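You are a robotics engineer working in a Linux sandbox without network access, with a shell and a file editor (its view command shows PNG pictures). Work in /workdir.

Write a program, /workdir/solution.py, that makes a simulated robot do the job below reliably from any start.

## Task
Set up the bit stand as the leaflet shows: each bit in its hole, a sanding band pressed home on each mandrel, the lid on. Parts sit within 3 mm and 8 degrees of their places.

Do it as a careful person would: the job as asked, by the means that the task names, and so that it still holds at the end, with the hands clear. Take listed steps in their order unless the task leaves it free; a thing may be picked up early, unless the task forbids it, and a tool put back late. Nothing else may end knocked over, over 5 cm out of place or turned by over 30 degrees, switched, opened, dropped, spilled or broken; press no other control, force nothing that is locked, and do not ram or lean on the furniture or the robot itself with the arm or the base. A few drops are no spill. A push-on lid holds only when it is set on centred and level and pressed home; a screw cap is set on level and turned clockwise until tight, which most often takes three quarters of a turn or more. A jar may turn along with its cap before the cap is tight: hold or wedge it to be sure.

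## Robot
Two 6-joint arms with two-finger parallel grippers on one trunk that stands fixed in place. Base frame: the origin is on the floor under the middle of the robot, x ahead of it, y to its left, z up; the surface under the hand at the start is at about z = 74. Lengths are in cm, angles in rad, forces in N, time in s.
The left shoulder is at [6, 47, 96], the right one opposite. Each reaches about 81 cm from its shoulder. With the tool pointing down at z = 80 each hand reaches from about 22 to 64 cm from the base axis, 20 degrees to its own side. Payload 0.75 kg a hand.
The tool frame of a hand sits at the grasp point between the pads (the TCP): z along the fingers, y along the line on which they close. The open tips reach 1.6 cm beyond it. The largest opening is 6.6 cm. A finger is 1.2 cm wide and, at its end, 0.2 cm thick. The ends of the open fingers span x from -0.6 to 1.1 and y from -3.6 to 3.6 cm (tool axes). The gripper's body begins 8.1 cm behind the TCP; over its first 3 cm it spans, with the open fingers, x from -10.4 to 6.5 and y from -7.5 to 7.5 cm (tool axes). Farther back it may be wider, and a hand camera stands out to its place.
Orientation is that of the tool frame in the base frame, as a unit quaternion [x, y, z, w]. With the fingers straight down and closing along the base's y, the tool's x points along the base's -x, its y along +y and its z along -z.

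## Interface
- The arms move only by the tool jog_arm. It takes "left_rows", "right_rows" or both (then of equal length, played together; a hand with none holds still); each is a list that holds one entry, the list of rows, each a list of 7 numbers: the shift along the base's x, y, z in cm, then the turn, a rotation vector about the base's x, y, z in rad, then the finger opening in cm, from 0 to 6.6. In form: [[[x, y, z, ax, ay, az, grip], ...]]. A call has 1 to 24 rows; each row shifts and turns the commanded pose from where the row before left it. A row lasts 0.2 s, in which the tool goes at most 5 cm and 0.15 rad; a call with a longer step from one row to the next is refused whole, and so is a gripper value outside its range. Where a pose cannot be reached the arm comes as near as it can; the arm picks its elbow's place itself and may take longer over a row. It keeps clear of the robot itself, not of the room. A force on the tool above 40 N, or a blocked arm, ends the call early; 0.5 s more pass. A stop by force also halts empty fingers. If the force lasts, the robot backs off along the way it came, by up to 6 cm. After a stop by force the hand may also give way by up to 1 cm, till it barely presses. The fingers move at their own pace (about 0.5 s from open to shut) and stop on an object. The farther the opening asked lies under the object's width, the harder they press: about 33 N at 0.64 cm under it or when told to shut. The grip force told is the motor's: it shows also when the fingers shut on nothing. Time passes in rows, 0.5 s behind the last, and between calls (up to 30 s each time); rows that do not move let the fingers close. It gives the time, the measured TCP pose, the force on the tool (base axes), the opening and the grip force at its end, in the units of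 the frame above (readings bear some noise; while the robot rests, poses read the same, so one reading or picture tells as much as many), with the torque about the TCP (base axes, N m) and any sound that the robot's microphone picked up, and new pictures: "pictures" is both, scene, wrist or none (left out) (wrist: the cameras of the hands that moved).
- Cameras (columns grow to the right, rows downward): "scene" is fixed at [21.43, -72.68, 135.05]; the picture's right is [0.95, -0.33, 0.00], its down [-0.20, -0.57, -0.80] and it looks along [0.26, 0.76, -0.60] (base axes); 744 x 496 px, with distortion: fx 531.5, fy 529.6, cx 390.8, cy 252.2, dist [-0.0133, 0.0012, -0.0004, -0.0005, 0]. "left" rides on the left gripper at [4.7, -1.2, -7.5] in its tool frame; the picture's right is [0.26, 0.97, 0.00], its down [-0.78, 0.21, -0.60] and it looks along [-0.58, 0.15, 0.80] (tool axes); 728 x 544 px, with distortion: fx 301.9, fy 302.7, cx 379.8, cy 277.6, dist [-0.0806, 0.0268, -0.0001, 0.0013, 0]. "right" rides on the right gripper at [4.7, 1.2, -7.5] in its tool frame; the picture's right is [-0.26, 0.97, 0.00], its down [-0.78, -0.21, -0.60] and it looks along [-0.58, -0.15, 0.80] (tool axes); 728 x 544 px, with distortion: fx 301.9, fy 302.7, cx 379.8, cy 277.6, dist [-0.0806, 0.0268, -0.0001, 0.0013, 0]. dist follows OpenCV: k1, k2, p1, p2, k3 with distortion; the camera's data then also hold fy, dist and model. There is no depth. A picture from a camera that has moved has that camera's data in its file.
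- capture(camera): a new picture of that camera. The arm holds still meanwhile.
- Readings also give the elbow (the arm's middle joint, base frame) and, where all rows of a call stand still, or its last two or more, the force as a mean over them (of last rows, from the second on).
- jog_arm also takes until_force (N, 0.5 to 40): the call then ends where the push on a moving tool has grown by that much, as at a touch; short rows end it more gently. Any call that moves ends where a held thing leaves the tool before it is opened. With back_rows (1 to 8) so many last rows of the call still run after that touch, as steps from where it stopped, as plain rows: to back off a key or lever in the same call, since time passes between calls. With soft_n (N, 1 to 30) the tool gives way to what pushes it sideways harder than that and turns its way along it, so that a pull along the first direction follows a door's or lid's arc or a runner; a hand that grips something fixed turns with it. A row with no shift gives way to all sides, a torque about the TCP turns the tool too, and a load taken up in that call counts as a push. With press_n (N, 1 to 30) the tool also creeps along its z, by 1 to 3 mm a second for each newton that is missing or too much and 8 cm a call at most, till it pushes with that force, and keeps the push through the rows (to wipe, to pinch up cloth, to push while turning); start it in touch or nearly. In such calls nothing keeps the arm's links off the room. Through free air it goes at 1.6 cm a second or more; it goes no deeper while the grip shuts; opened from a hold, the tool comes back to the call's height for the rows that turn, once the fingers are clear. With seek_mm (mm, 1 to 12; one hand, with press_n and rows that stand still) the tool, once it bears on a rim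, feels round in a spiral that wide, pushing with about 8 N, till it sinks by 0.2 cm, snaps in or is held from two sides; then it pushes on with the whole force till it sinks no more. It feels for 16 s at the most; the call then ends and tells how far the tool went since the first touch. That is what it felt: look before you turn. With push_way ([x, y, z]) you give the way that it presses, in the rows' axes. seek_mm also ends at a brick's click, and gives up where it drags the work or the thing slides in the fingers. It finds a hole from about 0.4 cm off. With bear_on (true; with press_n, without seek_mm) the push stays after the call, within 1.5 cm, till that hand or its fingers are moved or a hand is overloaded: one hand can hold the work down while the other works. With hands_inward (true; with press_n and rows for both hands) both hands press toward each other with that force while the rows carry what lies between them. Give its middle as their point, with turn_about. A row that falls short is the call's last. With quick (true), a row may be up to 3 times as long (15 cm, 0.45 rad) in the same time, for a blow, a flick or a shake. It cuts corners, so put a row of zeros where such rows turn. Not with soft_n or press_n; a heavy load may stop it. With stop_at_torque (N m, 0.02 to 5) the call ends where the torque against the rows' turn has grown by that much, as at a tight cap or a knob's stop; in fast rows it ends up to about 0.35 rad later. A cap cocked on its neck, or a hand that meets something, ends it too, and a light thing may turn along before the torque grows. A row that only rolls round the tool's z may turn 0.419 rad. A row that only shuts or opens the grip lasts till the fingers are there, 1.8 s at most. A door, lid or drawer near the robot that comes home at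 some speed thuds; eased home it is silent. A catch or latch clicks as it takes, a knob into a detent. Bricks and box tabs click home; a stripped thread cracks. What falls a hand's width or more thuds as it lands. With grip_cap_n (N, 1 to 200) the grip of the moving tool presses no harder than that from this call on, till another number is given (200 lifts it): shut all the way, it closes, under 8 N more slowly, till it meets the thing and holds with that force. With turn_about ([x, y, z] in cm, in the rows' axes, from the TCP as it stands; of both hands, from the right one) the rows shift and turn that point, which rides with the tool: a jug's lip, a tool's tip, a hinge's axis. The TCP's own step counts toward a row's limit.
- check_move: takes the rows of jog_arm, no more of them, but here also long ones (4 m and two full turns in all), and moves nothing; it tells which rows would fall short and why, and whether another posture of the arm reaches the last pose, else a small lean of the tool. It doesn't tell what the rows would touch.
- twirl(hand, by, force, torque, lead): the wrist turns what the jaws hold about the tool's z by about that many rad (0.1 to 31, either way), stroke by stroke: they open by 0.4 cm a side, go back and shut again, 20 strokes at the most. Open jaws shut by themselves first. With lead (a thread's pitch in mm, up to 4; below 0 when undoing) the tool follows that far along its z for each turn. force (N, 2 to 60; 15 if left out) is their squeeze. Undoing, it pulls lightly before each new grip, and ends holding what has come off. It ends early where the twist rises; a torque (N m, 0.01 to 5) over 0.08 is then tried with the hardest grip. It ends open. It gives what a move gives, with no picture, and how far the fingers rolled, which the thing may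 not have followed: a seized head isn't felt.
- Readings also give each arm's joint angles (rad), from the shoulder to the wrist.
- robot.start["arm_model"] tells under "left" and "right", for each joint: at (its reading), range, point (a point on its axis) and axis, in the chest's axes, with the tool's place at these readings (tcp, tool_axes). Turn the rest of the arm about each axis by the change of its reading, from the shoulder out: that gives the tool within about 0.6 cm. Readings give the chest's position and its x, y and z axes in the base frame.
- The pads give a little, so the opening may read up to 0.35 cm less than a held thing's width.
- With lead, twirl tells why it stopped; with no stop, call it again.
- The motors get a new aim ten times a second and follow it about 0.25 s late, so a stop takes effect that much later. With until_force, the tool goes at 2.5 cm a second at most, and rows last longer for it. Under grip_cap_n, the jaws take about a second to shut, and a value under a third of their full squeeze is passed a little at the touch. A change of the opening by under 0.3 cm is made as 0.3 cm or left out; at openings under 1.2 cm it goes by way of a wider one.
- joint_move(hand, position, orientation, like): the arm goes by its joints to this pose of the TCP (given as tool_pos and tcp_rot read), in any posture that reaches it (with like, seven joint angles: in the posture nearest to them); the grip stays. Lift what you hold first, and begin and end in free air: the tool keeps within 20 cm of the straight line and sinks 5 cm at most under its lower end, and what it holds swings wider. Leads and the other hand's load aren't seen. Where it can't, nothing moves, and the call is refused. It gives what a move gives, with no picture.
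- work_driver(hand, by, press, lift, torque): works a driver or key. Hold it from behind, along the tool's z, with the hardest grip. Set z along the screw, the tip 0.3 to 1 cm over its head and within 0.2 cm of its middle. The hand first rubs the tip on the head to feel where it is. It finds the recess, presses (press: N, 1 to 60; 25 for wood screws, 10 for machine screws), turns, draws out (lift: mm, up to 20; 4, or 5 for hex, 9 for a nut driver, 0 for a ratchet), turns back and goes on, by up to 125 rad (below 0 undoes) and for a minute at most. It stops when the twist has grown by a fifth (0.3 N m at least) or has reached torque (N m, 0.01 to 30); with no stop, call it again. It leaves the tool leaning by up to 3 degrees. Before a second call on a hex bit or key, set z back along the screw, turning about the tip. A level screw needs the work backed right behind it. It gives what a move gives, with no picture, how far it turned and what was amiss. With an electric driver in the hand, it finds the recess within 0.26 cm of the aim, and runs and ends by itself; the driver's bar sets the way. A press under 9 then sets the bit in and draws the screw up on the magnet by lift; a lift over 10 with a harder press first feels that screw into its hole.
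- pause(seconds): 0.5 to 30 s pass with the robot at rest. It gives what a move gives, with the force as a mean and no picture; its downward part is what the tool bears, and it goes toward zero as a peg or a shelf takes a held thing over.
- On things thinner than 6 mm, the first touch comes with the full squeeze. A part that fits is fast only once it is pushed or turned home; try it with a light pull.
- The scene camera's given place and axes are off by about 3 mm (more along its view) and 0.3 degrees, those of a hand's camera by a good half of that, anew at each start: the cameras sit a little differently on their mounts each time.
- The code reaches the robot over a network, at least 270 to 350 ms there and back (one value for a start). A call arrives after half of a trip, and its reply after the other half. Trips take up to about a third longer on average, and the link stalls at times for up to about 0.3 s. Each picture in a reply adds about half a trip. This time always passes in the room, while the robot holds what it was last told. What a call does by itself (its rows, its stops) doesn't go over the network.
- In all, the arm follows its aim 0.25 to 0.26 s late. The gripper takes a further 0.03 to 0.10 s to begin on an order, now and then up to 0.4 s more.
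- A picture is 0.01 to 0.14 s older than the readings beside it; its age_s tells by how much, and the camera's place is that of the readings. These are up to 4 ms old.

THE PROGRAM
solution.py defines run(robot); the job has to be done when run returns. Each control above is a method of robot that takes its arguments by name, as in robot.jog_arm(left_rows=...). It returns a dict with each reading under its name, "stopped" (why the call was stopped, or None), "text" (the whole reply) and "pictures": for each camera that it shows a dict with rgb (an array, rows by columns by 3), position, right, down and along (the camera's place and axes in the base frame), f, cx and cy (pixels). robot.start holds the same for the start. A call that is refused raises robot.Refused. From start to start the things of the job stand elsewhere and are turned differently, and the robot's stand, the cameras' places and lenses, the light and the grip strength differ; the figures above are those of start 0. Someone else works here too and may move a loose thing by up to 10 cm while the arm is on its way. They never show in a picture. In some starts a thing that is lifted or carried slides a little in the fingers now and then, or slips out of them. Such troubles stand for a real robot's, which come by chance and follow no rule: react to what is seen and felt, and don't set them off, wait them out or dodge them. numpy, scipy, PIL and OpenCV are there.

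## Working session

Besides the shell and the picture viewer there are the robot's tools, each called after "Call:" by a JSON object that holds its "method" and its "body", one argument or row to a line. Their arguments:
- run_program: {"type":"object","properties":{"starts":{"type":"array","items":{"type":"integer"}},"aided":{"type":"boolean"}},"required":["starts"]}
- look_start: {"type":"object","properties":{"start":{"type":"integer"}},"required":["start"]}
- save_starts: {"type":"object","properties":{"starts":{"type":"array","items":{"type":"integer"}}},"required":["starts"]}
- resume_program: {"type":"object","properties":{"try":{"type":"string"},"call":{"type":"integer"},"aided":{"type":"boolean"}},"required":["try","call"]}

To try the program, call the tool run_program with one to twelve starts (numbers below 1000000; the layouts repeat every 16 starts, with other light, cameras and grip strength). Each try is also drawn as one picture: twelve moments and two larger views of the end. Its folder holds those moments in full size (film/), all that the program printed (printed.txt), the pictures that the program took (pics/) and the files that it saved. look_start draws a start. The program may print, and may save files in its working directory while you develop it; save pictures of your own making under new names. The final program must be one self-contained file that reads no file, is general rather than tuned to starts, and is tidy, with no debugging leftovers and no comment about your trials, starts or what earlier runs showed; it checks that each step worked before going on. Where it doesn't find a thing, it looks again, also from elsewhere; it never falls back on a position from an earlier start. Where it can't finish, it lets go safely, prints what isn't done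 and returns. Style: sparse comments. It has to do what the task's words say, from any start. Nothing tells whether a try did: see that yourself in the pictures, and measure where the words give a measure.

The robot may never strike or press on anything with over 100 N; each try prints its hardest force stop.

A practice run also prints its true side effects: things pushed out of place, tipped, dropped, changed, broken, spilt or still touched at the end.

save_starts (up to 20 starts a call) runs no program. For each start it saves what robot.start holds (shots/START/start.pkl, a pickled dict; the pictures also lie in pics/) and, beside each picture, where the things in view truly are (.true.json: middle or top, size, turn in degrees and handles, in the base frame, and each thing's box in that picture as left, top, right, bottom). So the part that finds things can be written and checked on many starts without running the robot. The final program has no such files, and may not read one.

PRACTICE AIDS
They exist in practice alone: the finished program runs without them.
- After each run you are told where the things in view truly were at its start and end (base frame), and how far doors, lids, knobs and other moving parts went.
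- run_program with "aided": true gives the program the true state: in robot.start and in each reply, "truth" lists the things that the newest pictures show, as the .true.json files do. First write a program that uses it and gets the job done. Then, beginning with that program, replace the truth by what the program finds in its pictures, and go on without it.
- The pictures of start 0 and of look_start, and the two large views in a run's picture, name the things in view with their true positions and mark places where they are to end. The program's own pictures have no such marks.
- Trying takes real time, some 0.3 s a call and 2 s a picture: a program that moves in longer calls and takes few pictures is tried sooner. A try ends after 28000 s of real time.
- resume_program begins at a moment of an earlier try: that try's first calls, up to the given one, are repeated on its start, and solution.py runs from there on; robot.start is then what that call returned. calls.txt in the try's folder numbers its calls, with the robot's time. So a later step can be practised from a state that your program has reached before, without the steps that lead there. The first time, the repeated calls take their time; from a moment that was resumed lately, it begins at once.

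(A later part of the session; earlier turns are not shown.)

```bash
cd /workdir && ls && wc -l src/*.py && cat build.py solution.py dev.py ed.py dv.py exp9.py
```

```text
__pycache__
build.py
core.py
data.py
dbg.py
dev.py
dv.py
ed.py
exp1.py
exp2.py
exp3.py
exp4.py
exp5.py
exp6.py
exp7.py
exp8.py
exp9.py
geo.py
kin.py
mont.py
pics
plot.py
pnp.pkl
replay.py
runs
shots
show.py
solution.py
src
start0
sv.py
t1.py
t10.py
t11.py
t12.py
t13.py
t14.py
t15.py
t16.py
t2.py
t20.py
t21.py
t22.py
t23.py
t24.py
t25.py
t26.py
t27.py
t28.py
t29.py
t3.py
t30.py
t31.py
t32.py
t33.py
t34.py
t4.py
t5.py
t6.py
t7.py
t8.py
t9.py
v
vis.py
zoom.py
   82 src/a_geometry.py
  129 src/b_shapes.py
  160 src/c_view.py
  202 src/d_arm.py
  146 src/e_world.py
  121 src/f_find.py
  300 src/g_scene.py
  188 src/h_handling.py
 1328 total
import glob,sys
files=sorted(glob.glob('/workdir/src/[a-z]_*.py'))
open('/workdir/core.py','w').write(''.join(open(f).read() for f in files).rstrip()+'\n')
import sys, traceback; sys.path.append('/workdir')
from dev import Log
import exp9 as exp
def run(robot):
    robot=Log(robot); out=sys.stdout; sys.stdout=open('out.txt','w',buffering=1)
    try: exp.run(robot)
    except Exception: traceback.print_exc(file=sys.stdout)
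    finally: robot.save(); sys.stdout.close(); sys.stdout=out
import numpy as np, pickle
from kin import *
class Log:
    def __init__(s,robot): s.r=robot; s.log=[('start',{},robot.start,None)]; s.start=robot.start; s.Refused=robot.Refused; s.tag=None
    def __getattr__(s,n):
        def f(**kw):
            r=getattr(s.r,n)(**kw); s.log.append((n,kw,r,s.tag)); return r
        return f
    def save(s): pickle.dump(s.log,open('log.pkl','wb'))
class Arm:
    def __init__(s,robot,h):
        s.robot=robot; s.h=h; s.k=Kin(h,robot.start['chest position']); s.r=robot.start
        s.p=np.array(s.r[h+'_tool_pos']); s.R=Rot.from_quat(s.r[h+'_tcp_rot']).as_matrix(); s.grip=6.6
        s.qc=s.k.ik(s.p,s.R)
    def q(s): return np.delete(s.r[s.h+'_joint angles'],2)
    def path(s,qs,tag=None,**kw):
        rows=[]
        for q in qs:
            p,R=s.k.fk(q); rows.append([*map(float,p-s.p),*map(float,Rot.from_matrix(R@s.R.T).as_rotvec()),s.grip]); s.p,s.R=p,R
        s.qc=np.array(qs[-1]); s.robot.tag=(s.h,s.qc.copy(),tag)
        while rows:
            k=dict(kw) if len(rows)<=24 else {}
            s.r=s.robot.jog_arm(**{s.h+'_rows':[rows[:24]]},**k); rows=rows[24:]
            if s.r['stopped']: print('STOP',s.r['stopped'])
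        return s.r
    def goq(s,q,n=None,**kw):
        p,R=s.k.fk(q)
        n=n or int(max(np.linalg.norm(p-s.p)/2.5,np.linalg.norm(Rot.from_matrix(R@s.R.T).as_rotvec())/0.1,np.abs(q-s.qc).max()/0.1))+1
        return s.path([s.qc+(q-s.qc)*(i+1)/n for i in range(n)],**kw)
    def go(s,p,R,**kw): return s.goq(s.k.ik(np.array(p,float),R),**kw)
def sub(f,*pairs):
    f=f if '/' in f or '.' in f else __import__('glob').glob(f'/workdir/src/{f}_*.py')[0]
    s=open(f).read()
    for a,b in pairs:
        assert s.count(a)==1,(f,a,s.count(a))
        s=s.replace(a,b)
    open(f,'w').write(s)
def between(f,a,b,new):
    f=f if '/' in f or '.' in f else __import__('glob').glob(f'/workdir/src/{f}_*.py')[0]
    s=open(f).read(); i=s.index(a); j=s.index(b,i) if b else len(s)
    open(f,'w').write(s[:i]+new+s[j:])
"""dev helpers: tracing of core"""
import core, dbg, cv2, numpy as np, time, pickle
from core import *
np.set_printoptions(precision=2,suppress=True,linewidth=200)
class D: n=0; T={}; truth=[]; views=[]; S=None; pics=True
def save(im,name):
    D.n+=1
    if D.pics: cv2.imwrite(f'd{D.n:03d}_{name}.jpg',im,[cv2.IMWRITE_JPEG_QUALITY,90])
def wrapm(cls,name,after):
    f=getattr(cls,name)
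    def g(*a,**k):
        r=f(*a,**k); after(r,*a,**k); return r
    setattr(cls,name,g)
def upd(r,link,**k):
    t=link.reply.get('truth')
    if t and k.get('pictures'):
        D.truth=t
        for x in t: D.T[x['name']]=x
wrapm(Link,'jog',upd)
def near(p,r=3): return [(t['name'],t['centre'],t['tilt'],t['yaw']) for t in D.truth if np.linalg.norm(np.array(t['centre'][:2])-p[:2])<r and t['size'][0]<2]
def shade(view):
    v=copy.copy(view); v.rgb=view.rgb*np.where(view.hidden[...,None]>0,[.8,.8,1.15],1); return v
def refined(r,thing,views,*a,**k):
    arm=thing.carrier if isinstance(thing.carrier,Arm) else None
    print('   refine',thing,'%.2f'%r,'axis',thing.axis(),'t',thing.t, ('R',thing.R[:,2],'w',arm.width(),'F',arm.read('contact_force')) if arm else '','#%d'%(D.n+1))
    box=int(np.clip(LENGTH.get(thing.kind,4)*20,40,80)) if thing.kind!='lid' else 280
    save(np.hstack([dbg.draw(shade(v),[thing.model(v.o)],box,240/box,rot=True) for v in views]),str(thing).replace(' ','_'))
wrapm(Thing,'refine',refined)
def landed(r,arm,local,goal,*a,**k): print('   land',r,(arm.point(local)-goal)*10,'calls',len(arm.link.robot.log)-D.calls)
_land=Arm.land
def land(arm,*a,**k): D.calls=len(arm.link.robot.log); return _land(arm,*a,**k)
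Arm.land=land; wrapm(Arm,'land',landed)
def keep(v,th):
    v=copy.copy(v); v.arm=None; pickle.dump((v,Thing(th.kind,*th.pose(),None,th.colour)),open(f'case{D.n+1}.pkl','wb'))
def reg(r,S,view,thing,*a,**k):
    if not r: print(' NOT registered',view.arm.side,thing,'#%d'%(D.n+1)); keep(S.clear_of(view,thing),thing); save(dbg.draw(shade(view),[thing.model(view.o)],None,1,rot=True),'unreg')
    elif D.verbose: print('   reg',view.arm.side,thing,'bias',view.arm.bias*10)
D.verbose=False
wrapm(Scene,'register',reg)
wrapm(Arm,'set_grip',lambda r,arm,o,**k:print('   grip',o,k,r,arm.read('grasp_force')))
def stopd(r,link,**k):
    if r: print('   STOP',r)
    if 'heard' in link.reply['text'] or 'sound' in link.reply['text']: print('   SOUND',[l for l in link.reply['text'].split('\n') if 'heard' in l or 'sound' in l])
wrapm(Link,'jog',stopd)

_sink=Arm.sink
def sink(arm,local,goal,*a,**k):
    n=len(arm.link.robot.log); r=_sink(arm,local,goal,*a,**k)
    print('   sink',r,(arm.point(local)-goal)*10,'push %.1f'%arm.push(),'calls',len(arm.link.robot.log)-n); return r
Arm.sink=sink
from dv import *
def tb(name):
    t=D.T[name]; return t['centre'],t['tilt'],t['yaw'],t['foot_top_z']
def run(robot):
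    S=Handler(robot); S.calibrate(); S.survey(); print('calls',len(robot.log)); M=[]
    for hole in BACK_ROW:
        print('===== mandrel',len(robot.log))
        b=[t for t in S.things if t.kind=='mandrel' and t.carrier is S.board][0]
        c,g=S.plan(b,S.base.at(hole,DECK)); print('cost %.2f'%c,'tilt %.2f'%np.arccos(-g.R()[2,2]))
        S.pick(g); S.insert(g.arm,hole); M.append(b)
        S.look(S.left,S.right); print('TRUTH',near(S.base.at(hole,DECK),1.5),S.base.at(hole,DECK))
    for a in S.arms: S.park(a)
    link=S.link; S.link.robot=None; pickle.dump((S,M,len(robot.log)-1),open('state.pkl','wb'))
```

```bash
cd /workdir && cat src/a_*.py src/b_*.py src/c_*.py
```

```text
"""Sets up the bit stand: mandrels, sanding bands, the other bits, then the lid."""
import contextlib
import copy
import functools
import itertools

import cv2
import numpy as np
from scipy.optimize import linear_sum_assignment
from scipy.spatial import cKDTree
from scipy.spatial.transform import Rotation

TABLE = 74.0
UP = np.array([0.0, 0.0, 1.0])


# ---------------------------------------------------------------- geometry

def norm(v):
    return np.linalg.norm(v, axis=-1)


def unit(v):
    return v / np.maximum(norm(v), 1e-12)[..., None]


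def turn(v):
    return cv2.Rodrigues(np.asarray(v, float))[0]


def rotvec(R):
    return Rotation.from_matrix(R).as_rotvec()


def rz(a):
    c, s = np.cos(a), np.sin(a)
    return np.array([[c, -s, 0], [s, c, 0], [0, 0, 1.0]])


def ry(a):
    c, s = np.cos(a), np.sin(a)
    return np.array([[c, 0, s], [0, 1.0, 0], [-s, 0, c]])


def wrap(a, period=2 * np.pi):
    return (a + period / 2) % period - period / 2


def bearing(v):
    return np.arctan2(v[1], v[0])


def swing(a, b):
    """The smallest rotation that takes direction a to direction b."""
    axis = np.cross(unit(a), unit(b))
    if norm(axis) < 1e-9:
        return np.eye(3) if a @ b > 0 else np.diag([1.0, -1, -1])
    return turn(unit(axis) * np.arctan2(norm(axis), unit(a) @ unit(b)))


def stance(azimuth, tilt, over=False):
    """Tool pointing down, leant toward an azimuth, with its camera under the fingers or over them."""
    R = rz(azimuth) @ ry(np.pi - tilt)
    return R @ rz(np.pi) if over else R


def ring(r, z, at=(0, 0), n=16):
    a = np.arange(n) * 2 * np.pi / n
    return np.c_[at[0] + r * np.cos(a), at[1] + r * np.sin(a), np.full(n, z)]


def slab(a, b, heights, corner=0.01, at=(0, 0)):
    t = np.linspace(0, np.pi / 2, 5)
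    rim = np.vstack([np.c_[sx * (a - corner + corner * np.cos(t)), sy * (b - corner + corner * np.sin(t))]
                     for sx in (1, -1) for sy in (1, -1)]) + at
    return np.vstack([np.c_[rim, np.full(len(rim), z)] for z in heights])


def lathe(*profile):
    return np.vstack([ring(r, z) for z, r in profile])


# ---------------------------------------------------------------- shapes of things

class Shape:
    """Convex pieces as (vertices, layer, colour of inside minus outside). Higher layers hide lower ones."""

    def __init__(self, pieces):
        self.pieces = pieces
        self.V = np.vstack([p[0] for p in pieces])
        self.first = np.cumsum([0] + [len(p[0]) for p in pieces])


ANY = np.zeros(3)
BRIGHT = unit(np.ones(3))
DARK = -BRIGHT
COPPER = unit(np.array([1, -0.4, -0.6]))
LABEL = unit(np.array([0.1, -1, -0.5]))

DECK = 2.6
FOAM = 2.4
TRAY = 0.8
LID_TOP, KNOB_TOP = 4.45, 5.8
BAND_LENGTH, BAND_RADIUS = 1.3, 0.4
FLANGE = 2.74
SHANK = 0.1175
BACK_ROW = [(x, 1.7) for x in (-5.1, -1.7, 1.7, 5.1)]
FRONT_ROW = [(x, -1.7) for x in (-5.1, -1.7, 1.7, 5.1)]
SLOTS = [(x, y) for y in (2, -2) for x in (-5.4, -1.8, 1.8, 5.4)]
PEGS = [(x, -5.8) for x in (-5.4, -1.8, 1.8, 5.4)]

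# The leaflet's plan, left to right as seen from the label.
BAND_ORDER = ['brown', 'yellow', 'pink', 'blue']
BIT_ORDER = ['flame', 'carbide', 'polisher', 'brush']

# Logarithms of red and of blue over green.
TINTS = {'brown': (0.29, -0.15), 'yellow': (0.14, -0.89), 'pink': (0.34, 0.11), 'blue': (-0.32, 0.29),
         'lid': (0.2, -0.06), 'label': (0.54, 0.18), 'carbide': (0.21, -0.84), 'polisher': (-0.68, -0.3),
         'brush': (0.33, 0.56), 'flame': (0.013, -0.024), 'mandrel': (-0.003, 0.006)}

HEADS = {
    'mandrel': [lathe((2.66, 0.41), (FLANGE, 0.41)), lathe((FLANGE, 0.305), (3.78, 0.305), (4.0, 0.228))],
    'flame': [lathe((2.72, 0.13), (2.99, 0.29), (3.3, 0.325), (3.72, 0.25), (4.06, 0.15), (4.2, 0.03))],
    'carbide': [lathe((2.8, 0.35), (4.02, 0.35), (4.1, 0.28))],
    'polisher': [lathe((2.7, 0.35), (2.96, 0.47), (3.53, 0.41), (4.04, 0.25), (4.3, 0.13))],
    'brush': [lathe((2.7, 0.22), (4.22, 0.49))],
}


def bit_shape(kind, sunk=0.0, shank=DARK):
    return Shape([(lathe((sunk, SHANK), (2.75, SHANK)), 0, shank)] + [(V, 0, ANY) for V in HEADS[kind]])


def band_shape(colour, eye):
    end = BAND_LENGTH if eye[2] > 0 else 0
    rgb = np.exp(np.insert(TINTS[colour], 1, 0))
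    pieces = [(lathe((0, BAND_RADIUS), (BAND_LENGTH, BAND_RADIUS)), 0, 2 * unit(rgb - rgb.mean()))]
    if abs(unit(eye - end * UP)[2]) > 0.45:
        pieces.append((ring(0.32, end), 1, ANY))
    return Shape(pieces)


def bore(at, eye):
    """The dark of a countersunk hole as it shows from the eye, drawn on the deck."""
    P = ring(0.136, DECK - 0.135, at, 12)
    P += (eye - P) * 0.135 / max(eye[2] - P[0, 2], 0.5)
    d = P[:, :2] - at
    P[:, :2] = at + d * np.minimum(1, 0.275 / norm(d))[:, None]
    return P


def base_shape(eye):
    pieces = [(slab(8, 4.6, (0, 1.81)), 0, COPPER),
              (np.vstack([slab(7.15, 3.75, (1.81, DECK - 0.03), 0.4), slab(7.12, 3.72, [DECK], 0.4)]), 1, -COPPER),
              (slab(7.135, 3.735, [DECK - 0.015], 0.4), 2, BRIGHT),
              (slab(1.495, 0.29, [DECK + 0.02], at=(0, -3.1)), 3, LABEL)]
    return Shape(pieces + [(bore(h, eye), 3, DARK) for h in BACK_ROW + FRONT_ROW])


def board_shape():
    return Shape([(slab(9, 5.5, (0, 0.79), 1.0), 0, DARK), (slab(7.2, 3.395, (0.79, FOAM)), 1, DARK),
                  (slab(7.2, 3.395, [FOAM]), 2, ANY)] + [(ring(0.255, FOAM, s, 12), 3, DARK) for s in SLOTS])


def tray_shape():
    pegs = [(lathe((TRAY, 0.28), (1.2, 0.28)) + [*at, 0], 1, DARK) for at in PEGS]
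    return Shape([(slab(9.5, 8.5, (0, TRAY), 1.0), 0, DARK)] + pegs)


def lid_shape():
    knob = lathe((LID_TOP, 0.77), (KNOB_TOP - 0.1, 0.9), (KNOB_TOP, 0.82))
    return Shape([(slab(7.55, 4.15, (0, LID_TOP), 0.6), 0, DARK), (knob, 1, 1.5 * COPPER)])


def finger_pieces(opening):
    wedge = np.array([[0.85, 0, 1.58], [-0.14, 0, 1.53], [0.85, 0.18, 1.58], [-0.14, 0.18, 1.53],
                      [-2.73, 0.72, -5.57], [-2.73, 2.9, -5.57], [2.05, 0.7, -4.57], [2.05, 2.91, -4.57]])
    boss = np.vstack([ring(1.28, y, (1.45, -5.04))[:, [0, 2, 1]] for y in (0.81, 2.65)])
    block = np.array(list(itertools.product((-2.3, 2.7), (0.8, 2.6), (-5.6, -7.0))))
    return [((V + [0, opening / 2, 0]) * [1, side, 1], 0, DARK) for side in (-1, 1) for V in (wedge, boss, block)]


def box(x, y, z):
    return np.array(list(itertools.product(x, y, z)), float)


BODY = [box((-2.8, 2.8), (-7.5, 7.5), (-11, -7.2)), box((2, 6.5), (-3, 3), (-11, -7)),
        box((-10.4, -2), (-2.8, 2.8), (-14, -8.1)), box((-3.5, 3.5), (-4, 4), (-24, -11))]


def hand_shape(opening):
    return Shape(finger_pieces(opening) + [(V, 0, DARK) for V in BODY])


@functools.lru_cache(None)
def hand_cloud(opening):
    """Points over the hand, and the room that each of them should keep."""
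    points = []
    for V, _, _ in finger_pieces(opening)[::3]:
        for t in (0, 0.06, 0.14, 0.24, 0.36, 0.5, 0.66, 0.83, 1):
            a, b, c, d = V[:4] * (1 - t) + V[[6, 4, 7, 5]] * t
            points += [a, b, c, d, (c + d) / 2]
    points += [p for V, _, _ in finger_pieces(opening)[1::3] for p in V[::4]]
    for V in BODY:
        low, high = V.min(0), V.max(0)
        grid = box(*[np.linspace(a, b, int((b - a) / 2.2) + 2) for a, b in zip(low, high)])
        points += list(grid[((grid == low) | (grid == high)).any(1)])
    points = np.array(points)
    return points, np.clip(0.1 * (1.5 - points[:, 2]), 0, 0.7)


# ---------------------------------------------------------------- pictures

class View:
    def __init__(self, pic, R, o, gain=1.0):
        self.rgb = cv2.GaussianBlur(pic['rgb'].astype(np.float32) * np.float32(gain), (0, 0), 0.6)
        self.f = np.array([pic['f'], pic.get('fy', pic['f'])])
        self.c = np.array([pic['cx'], pic['cy']])
        self.dist = np.array(pic.get('dist', np.zeros(5)), float)
        self.R, self.o = R, o
        self.hidden = np.zeros(self.rgb.shape[:2], np.uint8)

    def tints(self):
        logs = np.log(self.rgb + 10)
        return logs[..., ::2] - logs[..., 1:2]

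    def pix(self, X):
        C = (X - self.o) @ self.R
        n = C[..., :2] / np.maximum(C[..., 2:], 0.5)
        x, y = n[..., 0], n[..., 1]
        k1, k2, p1, p2, k3 = self.dist
        r = np.minimum(x * x + y * y, 3.0)
        return np.stack([x * k + 2 * p1 * x * y + p2 * (r + 2 * x * x), y * k + p1 * (r + 2 * y * y) + 2 * p2 * x * y], -1) * self.f + self.c

    def rays(self, uv):
        n = (np.asarray(uv, float).reshape(-1, 1, 2) - self.c) / self.f
        n = cv2.undistortPointsIter(n, np.eye(3), self.dist, None, None, (3, 20, 1e-9)).reshape(-1, 2)
        return unit(np.c_[n, np.ones(len(n))]) @ self.R.T

    def on_plane(self, uv, z):
        d = self.rays(uv)
        return self.o + d * ((z - self.o[2]) / np.minimum(d[:, 2], -1e-3))[:, None]

    def sample(self, uv, image=None):
        image = self.rgb if image is None else image
        m = np.ascontiguousarray(uv.reshape(-1, 2).T, np.float32)
        pad = -m.shape[1] % 256
        m = np.pad(m, ((0, 0), (0, pad))).reshape(2, -1, 256)
        out = cv2.remap(image, m[0], m[1], cv2.INTER_LINEAR, borderMode=cv2.BORDER_REPLICATE)
        return out.reshape(-1, *image.shape[2:])[:uv.size // 2].reshape(*uv.shape[:-1], *image.shape[2:])

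    def sees(self, uv):
        h, w = self.hidden.shape
        u, v = np.clip(np.rint(uv), -1, 9999).astype(int).T
        inside = (u > 2) & (u < w - 3) & (v > 2) & (v < h - 3)
        return inside & (self.hidden[v.clip(0, h - 1), u.clip(0, w - 1)] == 0)

    def cover(self, shape, V, grow=2, mask=None):
        mask = np.zeros_like(self.hidden) if mask is None else mask
        uv = np.clip(self.pix(V), -3000, 3000)
        for a, b in zip(shape.first, shape.first[1:]):
            hull = cv2.convexHull(np.rint(uv[a:b]).astype(np.int32))
            cv2.fillConvexPoly(mask, hull, 1)
            if grow:
                cv2.polylines(mask, [hull], True, 1, 2 * grow)
        return mask

    def masked(self, things):
        view = copy.copy(self)
        view.hidden = self.hidden.copy()
        for thing in things:
            self.cover(*thing.model(self.o), mask=view.hidden)
        return view

    def outline(self, shape, V, step=3.0):
        """Visible outline samples: two vertex indices, the share between them, pixel, outward normal, colour weights."""
        rays = unit(V - self.o)
        axis = unit(rays.mean(0))
        for _ in range(20):
            if (rays @ axis).min() < 0.1:
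                axis = unit(axis + 0.15 * rays[(rays @ axis).argmin()])
        frame = swing(UP, axis)
        flat = lambda X: (X - self.o) @ frame[:, :2] * 300 / np.maximum((X - self.o) @ frame[:, 2:], 0.01)
        uv, hulls = flat(V), []
        for (_, layer, w), a, b in zip(shape.pieces, shape.first, shape.first[1:]):
            i = a + cv2.convexHull(uv[a:b].astype(np.float32), returnPoints=False).ravel()
            j = np.roll(i, -1)
            keep = norm(uv[j] - uv[i]) > 1e-3
            if keep.sum() > 2:
                hulls.append((i[keep], j[keep], unit(uv[j] - uv[i])[keep, ::-1] * [1, -1], layer, w))
        out = []
        for k, (i, j, outward, layer, w) in enumerate(hulls):
            ends = np.r_[0, np.cumsum(350 * norm(rays[j] - rays[i]))]
            count = max(6, int(ends[-1] / step))
            s = (np.arange(count) + 0.5) * ends[-1] / count
            e = np.searchsorted(ends, s) - 1
            t = ((s - ends[e]) / np.diff(ends)[e])[:, None]
            X = V[i[e]] * (1 - t) + V[j[e]] * t
            p = self.pix(X)
            n = unit(self.pix(X + 0.01 * unit(V[j[e]] - V[i[e]])) - p + 1e-12)[:, ::-1] * [1, -1]
            ok = self.sees(p) & (unit(X - self.o) @ self.R[:, 2] > 0.45)
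            beside = flat(X) + outward[e]
            for m, (i2, _, outward2, layer2, _) in enumerate(hulls):
                if m != k and layer2 >= layer:
                    ok &= (beside @ outward2.T - (uv[i2] * outward2).sum(1)).max(1) > 0
            out.append((i[e][ok], j[e][ok], t[ok], p[ok], n[ok], np.tile(w, (ok.sum(), 1))))
        if not out:
            return [np.zeros(0, int)] * 2 + [np.zeros((0, k)) for k in (1, 2, 2, 3)]
        return [np.concatenate(c) for c in zip(*out)]

    def contrast(self, p, n, w):
        """Step in colour across an edge, and that step as a share of the brightness there."""
        a, b = self.sample(p - 0.8 * n), self.sample(p + 0.8 * n)
        d = a - b
        g = np.where(np.abs(w).sum(-1) > 0, (d * w).sum(-1), norm(d))
        return g, g / ((a + b).mean(-1) / 2 + 40)

    def edges(self, p, n, w, reach):
        s = np.arange(-reach - 0.5, reach + 0.6, 0.5)
        g, rel = self.contrast(p[:, None] + s[:, None] * n[:, None], n[:, None], w[:, None])
        peak = (g[:, 1:-1] >= g[:, :-2]) & (g[:, 1:-1] > g[:, 2:])
        merit = peak * np.sqrt(np.clip(rel[:, 1:-1], 0, 0.5)) * np.exp(-0.5 * (s[1:-1] / reach) ** 2)
        k = merit.argmax(1) + 1
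        r = np.arange(len(p))
        a, b, c = g[r, k - 1], g[r, k], g[r, k + 1]
        shift = s[k] + 0.25 * np.clip((a - c) / np.minimum(a - 2 * b + c, -1e-6), -1, 1)
        return shift, (merit.max(1) > 0) * np.clip((rel[r, k] - 0.03) / 0.1, 0, 1)

    def match(self, shape, V, reach, step=1.5):
        """Best shift of a shape's outline in the picture, with its score from 0 to 1."""
        _, _, _, p, n, w = self.outline(shape, V, 4.0)
        if len(p) < 6:
            return np.zeros(2), 0.0
        k = slice(None, None, len(p) // 150 + 1)
        s = np.arange(-int(reach / step), int(reach / step) + 1) * step
        grid = np.stack(np.meshgrid(s, s), -1).reshape(-1, 2)
        score = np.clip(self.contrast(p[k] + grid[:, None], n[k], w[k])[1] / 0.2, 0, 1).mean(1)
        best = (score * (1 - 0.15 * (grid ** 2).sum(1) / max(reach, 1) ** 2)).argmax()
        return grid[best], score[best]


def fit(views, shape, place, sigma, x=None, reaches=(4, 3, 2, 1.5), step=3.0):
    """Fits parameters x (prior 0 +- sigma) so that the vertices place(x) lie on edges in the views."""
    sigma = np.asarray(sigma, float)
    x = np.zeros(len(sigma)) if x is None else np.array(x, float)
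    for reach in reaches:
        V = place(x)
        steps = [place(x + d) for d in np.diag(sigma * 1e-3)]
        J, shift, weight = [], [], []
        for view in views:
            i, j, t, p, n, w = view.outline(shape, V, step)
            if len(i):
                J.append(np.array([((view.pix(W[i] * (1 - t) + W[j] * t) - p) * n).sum(1) * 1e3 for W in steps]).T)
                s, c = view.edges(p, n, w, reach)
                shift.append(s)
                weight.append(c)
        if not J:
            return x, 0.0, np.diag(sigma ** 2), 0
        J, shift, weight = np.vstack(J), np.concatenate(shift), np.concatenate(weight)
        d = np.zeros(len(x))
        for scale in np.maximum(reach / np.array([1, 2, 3, 4, 4]), 1.0):
            w = weight / (1 + ((shift - J @ d) / scale) ** 2) ** 2
            H = (J.T * w) @ J + np.eye(len(x))
            d = np.linalg.solve(H, J.T @ (w * shift) - x / sigma)
        x = x + d * sigma
    hit = weight * (np.abs(shift - J @ d) < 0.8)
    return x, hit.mean(), np.linalg.inv(H) * np.outer(sigma, sigma), hit.sum()
```

```bash
cd /workdir && cat src/d_*.py src/e_*.py
```

```text
# ---------------------------------------------------------------- arms

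class Trouble(Exception):
    pass


class Blocked(Trouble):
    pass


UPPER_ARM, FOREARM, HAND = np.array([5.955, 0, 30.0]), 30.0, 19.972
LOW = np.array([-3.0, -1.7, 0.1, -2.9, 0.12, -2.97])
HIGH = np.array([3.0, 1.19, 2.65, 2.9, 2.12, 2.97])
PLAY = np.array([0.0024, 0.012, 0.0065, 0.003, 0.004, 0.003])
TIP = np.array([0.35, 0, 1.55])
WIDE = 6.6


class Arm:
    """One arm. Poses are true ones: the readings with the joints' offsets added."""

    def __init__(self, link, side):
        self.link, self.side = link, side
        self.sign = -1 if side == 'left' else 1
        self.shoulder = np.array([6, -47 * self.sign, 0]) + np.round(link.reply['chest position'], 1)
        self.offsets = np.zeros(6)
        self.bias = np.zeros(3)
        self.aim_p, self.aim_R = self.read('tool_pos'), stance(0, 0)
        self.grip = WIDE
        self.held = None
        self.free = 0.0
        picture = link.reply['pictures'][side]
        R = Rotation.from_quat(self.read('tcp_rot')).as_matrix()
        self.cam_R = Rotation.from_matrix(R.T @ np.array([picture[k] for k in ('right', 'down', 'along')]).T).as_matrix()
        self.cam_p = (picture['position'] - self.read('tool_pos')) @ R
        self.seat_camera(picture)

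    def read(self, name):
        return np.array(self.link.reply[f'{self.side}_{name}'], float)

    def width(self):
        return float(self.read('grip_width'))

    def joints(self):
        return np.delete(self.read('joint angles'), 2)

    def forward(self, q):
        """Tool position and axes, and a point and an axis for each joint."""
        R1 = rz(self.sign * q[0])
        elbow = self.shoulder + R1 @ ry(q[1]) @ UPPER_ARM
        R3 = R1 @ ry(q[1] + q[2])
        wrist = elbow + FOREARM * R3[:, 2]
        R4 = R3 @ rz(self.sign * q[3])
        R = R4 @ ry(q[4]) @ rz(self.sign * q[5])
        points = np.array([self.shoulder, self.shoulder, elbow, wrist, wrist, wrist])
        axes = np.array([self.sign * UP, R1[:, 1], R1[:, 1], self.sign * R3[:, 2], R4[:, 1], self.sign * R[:, 2]])
        return wrist + HAND * R[:, 2], R, points, axes

    def inverse(self, p, R):
        d = p - HAND * R[:, 2] - self.shoulder
        upper, crook = norm(UPPER_ARM), np.arctan2(UPPER_ARM[0], UPPER_ARM[2])
        bend = np.arccos(np.clip((d @ d - upper ** 2 - FOREARM ** 2) / (2 * upper * FOREARM), -1, 1))
        lean = np.arctan2(norm(d[:2]), d[2]) - np.arctan2(FOREARM * np.sin(bend), upper + FOREARM * np.cos(bend)) - crook
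        M = (rz(bearing(d)) @ ry(lean + bend + crook)).T @ R
        return np.array([self.sign * bearing(d), lean, bend + crook, self.sign * np.arctan2(M[1, 2], M[0, 2]),
                         np.arccos(np.clip(M[2, 2], -1, 1)), self.sign * np.arctan2(M[2, 1], -M[2, 0])])

    def ease(self, p, R):
        """How comfortably a pose is reached: 1 is easy, below 0 is out of reach."""
        q = self.inverse(p, R) - self.offsets
        return min(1.0, (q[2] - 0.55) / 0.4, (q[4] - 0.2) / 0.25, (np.minimum(q - LOW, HIGH - q) / 0.15).min())

    def heading(self, point):
        return bearing(point - self.shoulder)

    def pose(self):
        q = self.joints()
        p, R = self.forward(q + self.offsets)[:2]
        return p + self.read('tool_pos') - self.forward(q)[0] + self.bias, R

    def point(self, local):
        p, R = self.pose()
        return p + R @ local

    def command(self, p, R):
        """The joint command under which the tool comes down to rest at a true pose."""
        lever = norm((p - 10 * R[:, 2] - self.shoulder)[:2])
        return self.inverse(p, R) - self.offsets - [0, 0.00066 * lever - 0.038, -0.007, 0, 0.022, 0]

    def send(self, rows, **options):
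        """Plays rows, and tells why they were stopped if they were."""
        for k in range(0, len(rows), 24):
            part = [[float(v) for v in row] for row in rows[k:k + 24]]
            stopped = self.link.jog(**{f'{self.side}_rows': [part]}, **options)
            if stopped:
                self.aim_p = self.read('tool_pos')
                self.aim_R = Rotation.from_quat(self.read('tcp_rot')).as_matrix()
                return stopped
            for row in part:
                self.aim_p, self.aim_R = self.aim_p + row[:3], turn(row[3:6]) @ self.aim_R
        return None

    def rows_through(self, poses):
        rows, p0, R0 = [], self.aim_p, self.aim_R
        for p, R in poses:
            step = np.r_[p - p0, rotvec(R @ R0.T)]
            n = int(max(norm(step[:3]) / 4.5, norm(step[3:]) / 0.14)) + 1
            rows += [[*step / n, self.grip]] * n
            p0, R0 = p, R
        return rows

    def rows_along(self, *moves, step=0.5):
        rows = []
        for move in moves:
            n = int(norm(move) / step) + 1
            rows += [[*np.asarray(move) / n, 0, 0, 0, self.grip]] * n
        return rows

    def shift(self, *moves, step=0.5, **options):
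        return self.send(self.rows_along(*moves, step=step), **options)

    def lift(self, height, step=0.4):
        """Rises straight after a descent, taking up the joints' play first."""
        q = self.inverse(self.aim_p, self.aim_R)
        way = self.inverse(self.aim_p + UP, self.aim_R) - q
        slack = 1.7 * PLAY * np.clip(way / 0.004, -1, 1)
        return self.send(self.rows_through([self.forward(q + slack)[:2]]) + self.rows_along(height * UP, step=step))

    def swivel(self, S, about):
        """Turns the tool by S about one of its points."""
        return self.send(self.rows_through([(self.aim_p + (np.eye(3) - S) @ self.aim_R @ about, S @ self.aim_R)]))

    def land(self, local, goal, tolerance, tries=12):
        """Brings a point of the tool down to a goal, in hops that all take up the play the same way."""
        hop = rz(self.heading(goal)) @ [0.35, 0.35, 2.0]
        for k in range(tries + 1):
            miss = goal - self.point(local)
            if norm(miss[:2]) < tolerance * (1 + 0.06 * k) and abs(miss[2]) < 0.12:
                return True
            if k < tries:
                miss *= 1.0 if norm(miss[:2]) > 0.15 or abs(miss[2]) > 0.25 else 0.6
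                if self.shift(hop + [*miss[:2], max(miss[2], 0)], min(miss[2], 0) * UP - hop):
                    break
        return False

    def sink(self, local, goal, force=5.0, landed=True, step=0.15):
        """Steps a point of the tool straight down to a goal. Tells whether it got there before the push grew by force."""
        lead = rz(self.heading(goal)) @ [0.06, 0.13, 0] * landed
        if landed:
            self.free = self.read('contact_force')[2]
        for k in range(40):
            miss = goal - self.point(local)
            if miss[2] > -0.04:
                return True
            if self.push() > force or self.shift(lead * (k == 0) + [*np.clip(0.5 * miss[:2], -0.1, 0.1), max(-step, miss[2] - 0.05)]):
                break
        return False

    def push(self):
        return self.read('contact_force')[2] - self.free

    def set_grip(self, opening, **options):
        self.grip = opening
        self.send([[0, 0, 0, 0, 0, 0, opening]] * 3, **options)
        return self.width()

    def camera(self, p, R):
        return R @ self.cam_R, p + R @ self.cam_p

    def seat_camera(self, picture):
        """Finds the camera's seat on its mount from the outline of the fingers."""
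        view = View(picture, self.cam_R, self.cam_p)
        height, width = view.hidden.shape
        view.hidden[int(0.8 * height):] = view.hidden[:, :width // 5] = view.hidden[:, -width // 6:] = 1
        wedges = Shape(finger_pieces(self.width())[::3])
        x, score, _, _ = fit([view], wedges, lambda x: (wedges.V - view.o - x[:3]) @ turn(x[3:]) + view.o,
                             [0.2] * 3 + [0.003] * 3, reaches=(20, 14, 9, 5, 3, 2, 2))
        if score > 0.8:
            self.cam_p, self.cam_R = self.cam_p + x[:3], turn(x[3:]) @ self.cam_R
        self.lens = View(picture, self.cam_R, self.cam_p)
        pixels = self.lens.rgb[:height // 3:4, ::4].reshape(-1, 3)
        self.gain = 190 / np.median(pixels[pixels.sum(1) > np.percentile(pixels.sum(1), 40)], axis=0)


class Link:
    """The robot, with its newest readings."""

    def __init__(self, robot):
        self.robot, self.reply = robot, robot.start

    def jog(self, **arguments):
        try:
            self.reply = self.robot.jog_arm(**arguments)
        except self.robot.Refused as reason:
            raise Trouble(f'a move was refused: {reason}')
        return self.reply['stopped']

    def pictures(self, arms):
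        self.jog(pictures='wrist', **{f'{arm.side}_rows': [[[0, 0, 0, 0, 0, 0, arm.grip]]] for arm in arms})
        return [self.reply['pictures'][arm.side] for arm in arms]


# ---------------------------------------------------------------- things and the arms' calibration

class Thing:
    """Its frame lies at the middle of its foot, and rides on its carrier: a hand, another thing or None."""

    def __init__(self, kind, t, R=np.eye(3), carrier=None, colour=None):
        self.kind, self.colour = kind, colour
        self.sunk = self.score = 0.0
        self.put(np.array(t, float), R, carrier)

    def __str__(self):
        return f'{self.colour} band' if self.colour else self.kind

    def pose(self):
        if self.carrier is None:
            return self.t, self.R
        p, R = self.carrier.pose()
        return p + R @ self.t, R @ self.R

    def put(self, t, R, carrier):
        p, S = (np.zeros(3), np.eye(3)) if carrier is None else carrier.pose()
        self.t, self.R, self.carrier = (t - p) @ S, S.T @ R, carrier

    def at(self, *local):
        t, R = self.pose()
        return t + R @ np.r_[(0, 0, *np.hstack(local))[-3:]]

    def axis(self):
        return self.pose()[1][:, 2]

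    def stands(self):
        return abs(self.axis()[2]) > 0.7

    def yaw(self):
        return bearing(self.pose()[1][:, 0 if self.stands() else 2])

    def shape(self, eye):
        if self.kind in HEADS:
            return bit_shape(self.kind, self.sunk, ANY if self.sunk else DARK)
        if self.kind in ('base', 'band'):
            return band_shape(self.colour, eye) if self.colour else base_shape(eye)
        return {'board': board_shape, 'tray': tray_shape, 'lid': lid_shape}[self.kind]()

    def model(self, eye=1e3 * UP):
        t, R = self.pose()
        shape = self.shape((eye - t) @ R)
        return shape, shape.V @ R.T + t

    def blocks(self):
        """Upright blocks round the thing: middle, x axis, half sizes and top."""
        shape, V = self.model()
        frame = rz(self.yaw())
        for a, b in list(zip(shape.first, shape.first[1:]))[:{'band': 1, 'base': 2, 'board': 2}.get(self.kind)]:
            low, high = (V[a:b] @ frame).min(0), (V[a:b] @ frame).max(0)
            yield [*(frame @ (low + high) / 2)[:2], *frame[:2, 0], *(high - low)[:2] / 2, high[2]]

    def refine(self, views, sigma, pivot, frame=np.eye(3), reaches=(4, 3, 2, 1.5)):
        """Fits shifts along and turns about the frame's axes, and gives the share of the outline that was found."""
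        (t, R), c = self.pose(), self.at(pivot)
        shape, V = self.model(views[0].o)
        x, score, _, _ = fit(views, shape, lambda x: (V - c) @ turn(frame @ x[3:]).T + c + frame @ x[:3],
                             np.maximum(sigma, 1e-5), reaches=reaches, step=1.5)
        S = turn(frame @ x[3:])
        self.put(S @ (t - c) + c + frame @ x[:3], S @ R, self.carrier)
        return score


class Sight:
    """Where a thing seems to be in one view, fitted from a guess that may be off by some pixels."""

    def __init__(self, view, thing, search, sigma):
        t, R = thing.pose()
        if search:
            middle = view.pix(t + 2 * UP)
            S = swing(*view.rays([middle, middle + view.match(*thing.model(view.o), search, 2)[0]]))
            t, R = S @ (t - view.o) + view.o, S @ R
        for reaches in ((10, 8, 6, 4), (3, 2, 2)) if search else ((5, 3, 2, 2),):
            shape = thing.shape((view.o - t) @ R)
            V = shape.V @ R.T
            x, self.score, self.cover, self.count = fit([view], shape, lambda x: V @ turn(x[3:]).T + t + x[:3],
                                                        np.repeat(sigma, 3), reaches=reaches)
            t, R = t + x[:3], turn(x[3:]) @ R
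        self.t, self.R, self.thing = t, R, thing

    def good(self):
        return self.score > 0.3 and self.count > 60


class Calibration:
    """Finds the joints' offsets from sights of flat things, which mostly stay put between sights."""

    PRIOR = np.array([0.025, 0.02, 0.02, 0.06, 0.03, 0.04])

    def __init__(self, arms):
        self.arms, self.sights = arms, []

    def add(self, arm, sight):
        p, R = arm.pose()
        q = arm.joints()
        sight.arm, sight.q, sight.rest = arm, q, arm.read('tool_pos') - arm.forward(q)[0]
        sight.local_t, sight.local_R = (sight.t - p) @ R, R.T @ sight.R
        sight.place = np.r_[sight.t[:2], bearing(sight.R[:, 0])]
        self.sights.append(sight)
        del self.sights[20:-30]
        for k in range(6):
            self.improve(k > 1)
        sight.thing.put(np.r_[sight.place[:2], TABLE], rz(sight.place[2]), None)

    def improve(self, robust):
        size = 12 + 3 * len(self.sights)
        H, g = np.zeros((size, size)), np.zeros(size)

        def term(columns, J, miss, noise, tail):
            W = np.linalg.inv(noise)
            if tail:
                W = W / (1 + miss @ W @ miss / tail)
            H[np.ix_(columns, columns)] += J.T @ W @ J
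            g[columns] -= J.T @ W @ miss

        for k, arm in enumerate(self.arms):
            term(6 * k + np.arange(6), np.eye(6), arm.offsets, np.diag(self.PRIOR ** 2), 0)
        before = {}
        for k, sight in enumerate(self.sights):
            own, loose = 12 + 3 * k + np.arange(3), sight is self.sights[-1] and not robust
            p, R, points, axes = sight.arm.forward(sight.q + sight.arm.offsets)
            t = p + sight.rest + R @ sight.local_t
            sight.miss = np.r_[t - [*sight.place[:2], TABLE], rotvec(R @ sight.local_R @ rz(-sight.place[2]))]
            J = np.vstack([np.cross(axes, t - points).T, axes.T])
            noise = 4 * sight.cover + J @ J.T * 0.001 ** 2 + np.diag([0.03] * 3 + [0.002] * 3) ** 2
            term(np.r_[6 * self.arms.index(sight.arm) + np.arange(6), own], np.c_[J, -np.eye(6)[:, [0, 1, 5]]],
                 sight.miss, noise, 0 if loose else 15)
            if sight.thing in before:
                place, columns = before[sight.thing]
                step = sight.place - place
                step[2] = wrap(step[2])
                if norm(step * [1, 1, 10]) < 4:
                    term(np.r_[own, columns], np.c_[np.eye(3), -np.eye(3)], step,
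                         np.diag([0.03, 0.03, 0.003]) ** 2, 0 if loose else 6)
            before[sight.thing] = sight.place, own
        change = np.linalg.solve(H, g)
        for k, arm in enumerate(self.arms):
            arm.offsets = arm.offsets + change[6 * k:6 * k + 6]
        for sight, step in zip(self.sights, change[12:].reshape(-1, 3)):
            sight.place = sight.place + step
```

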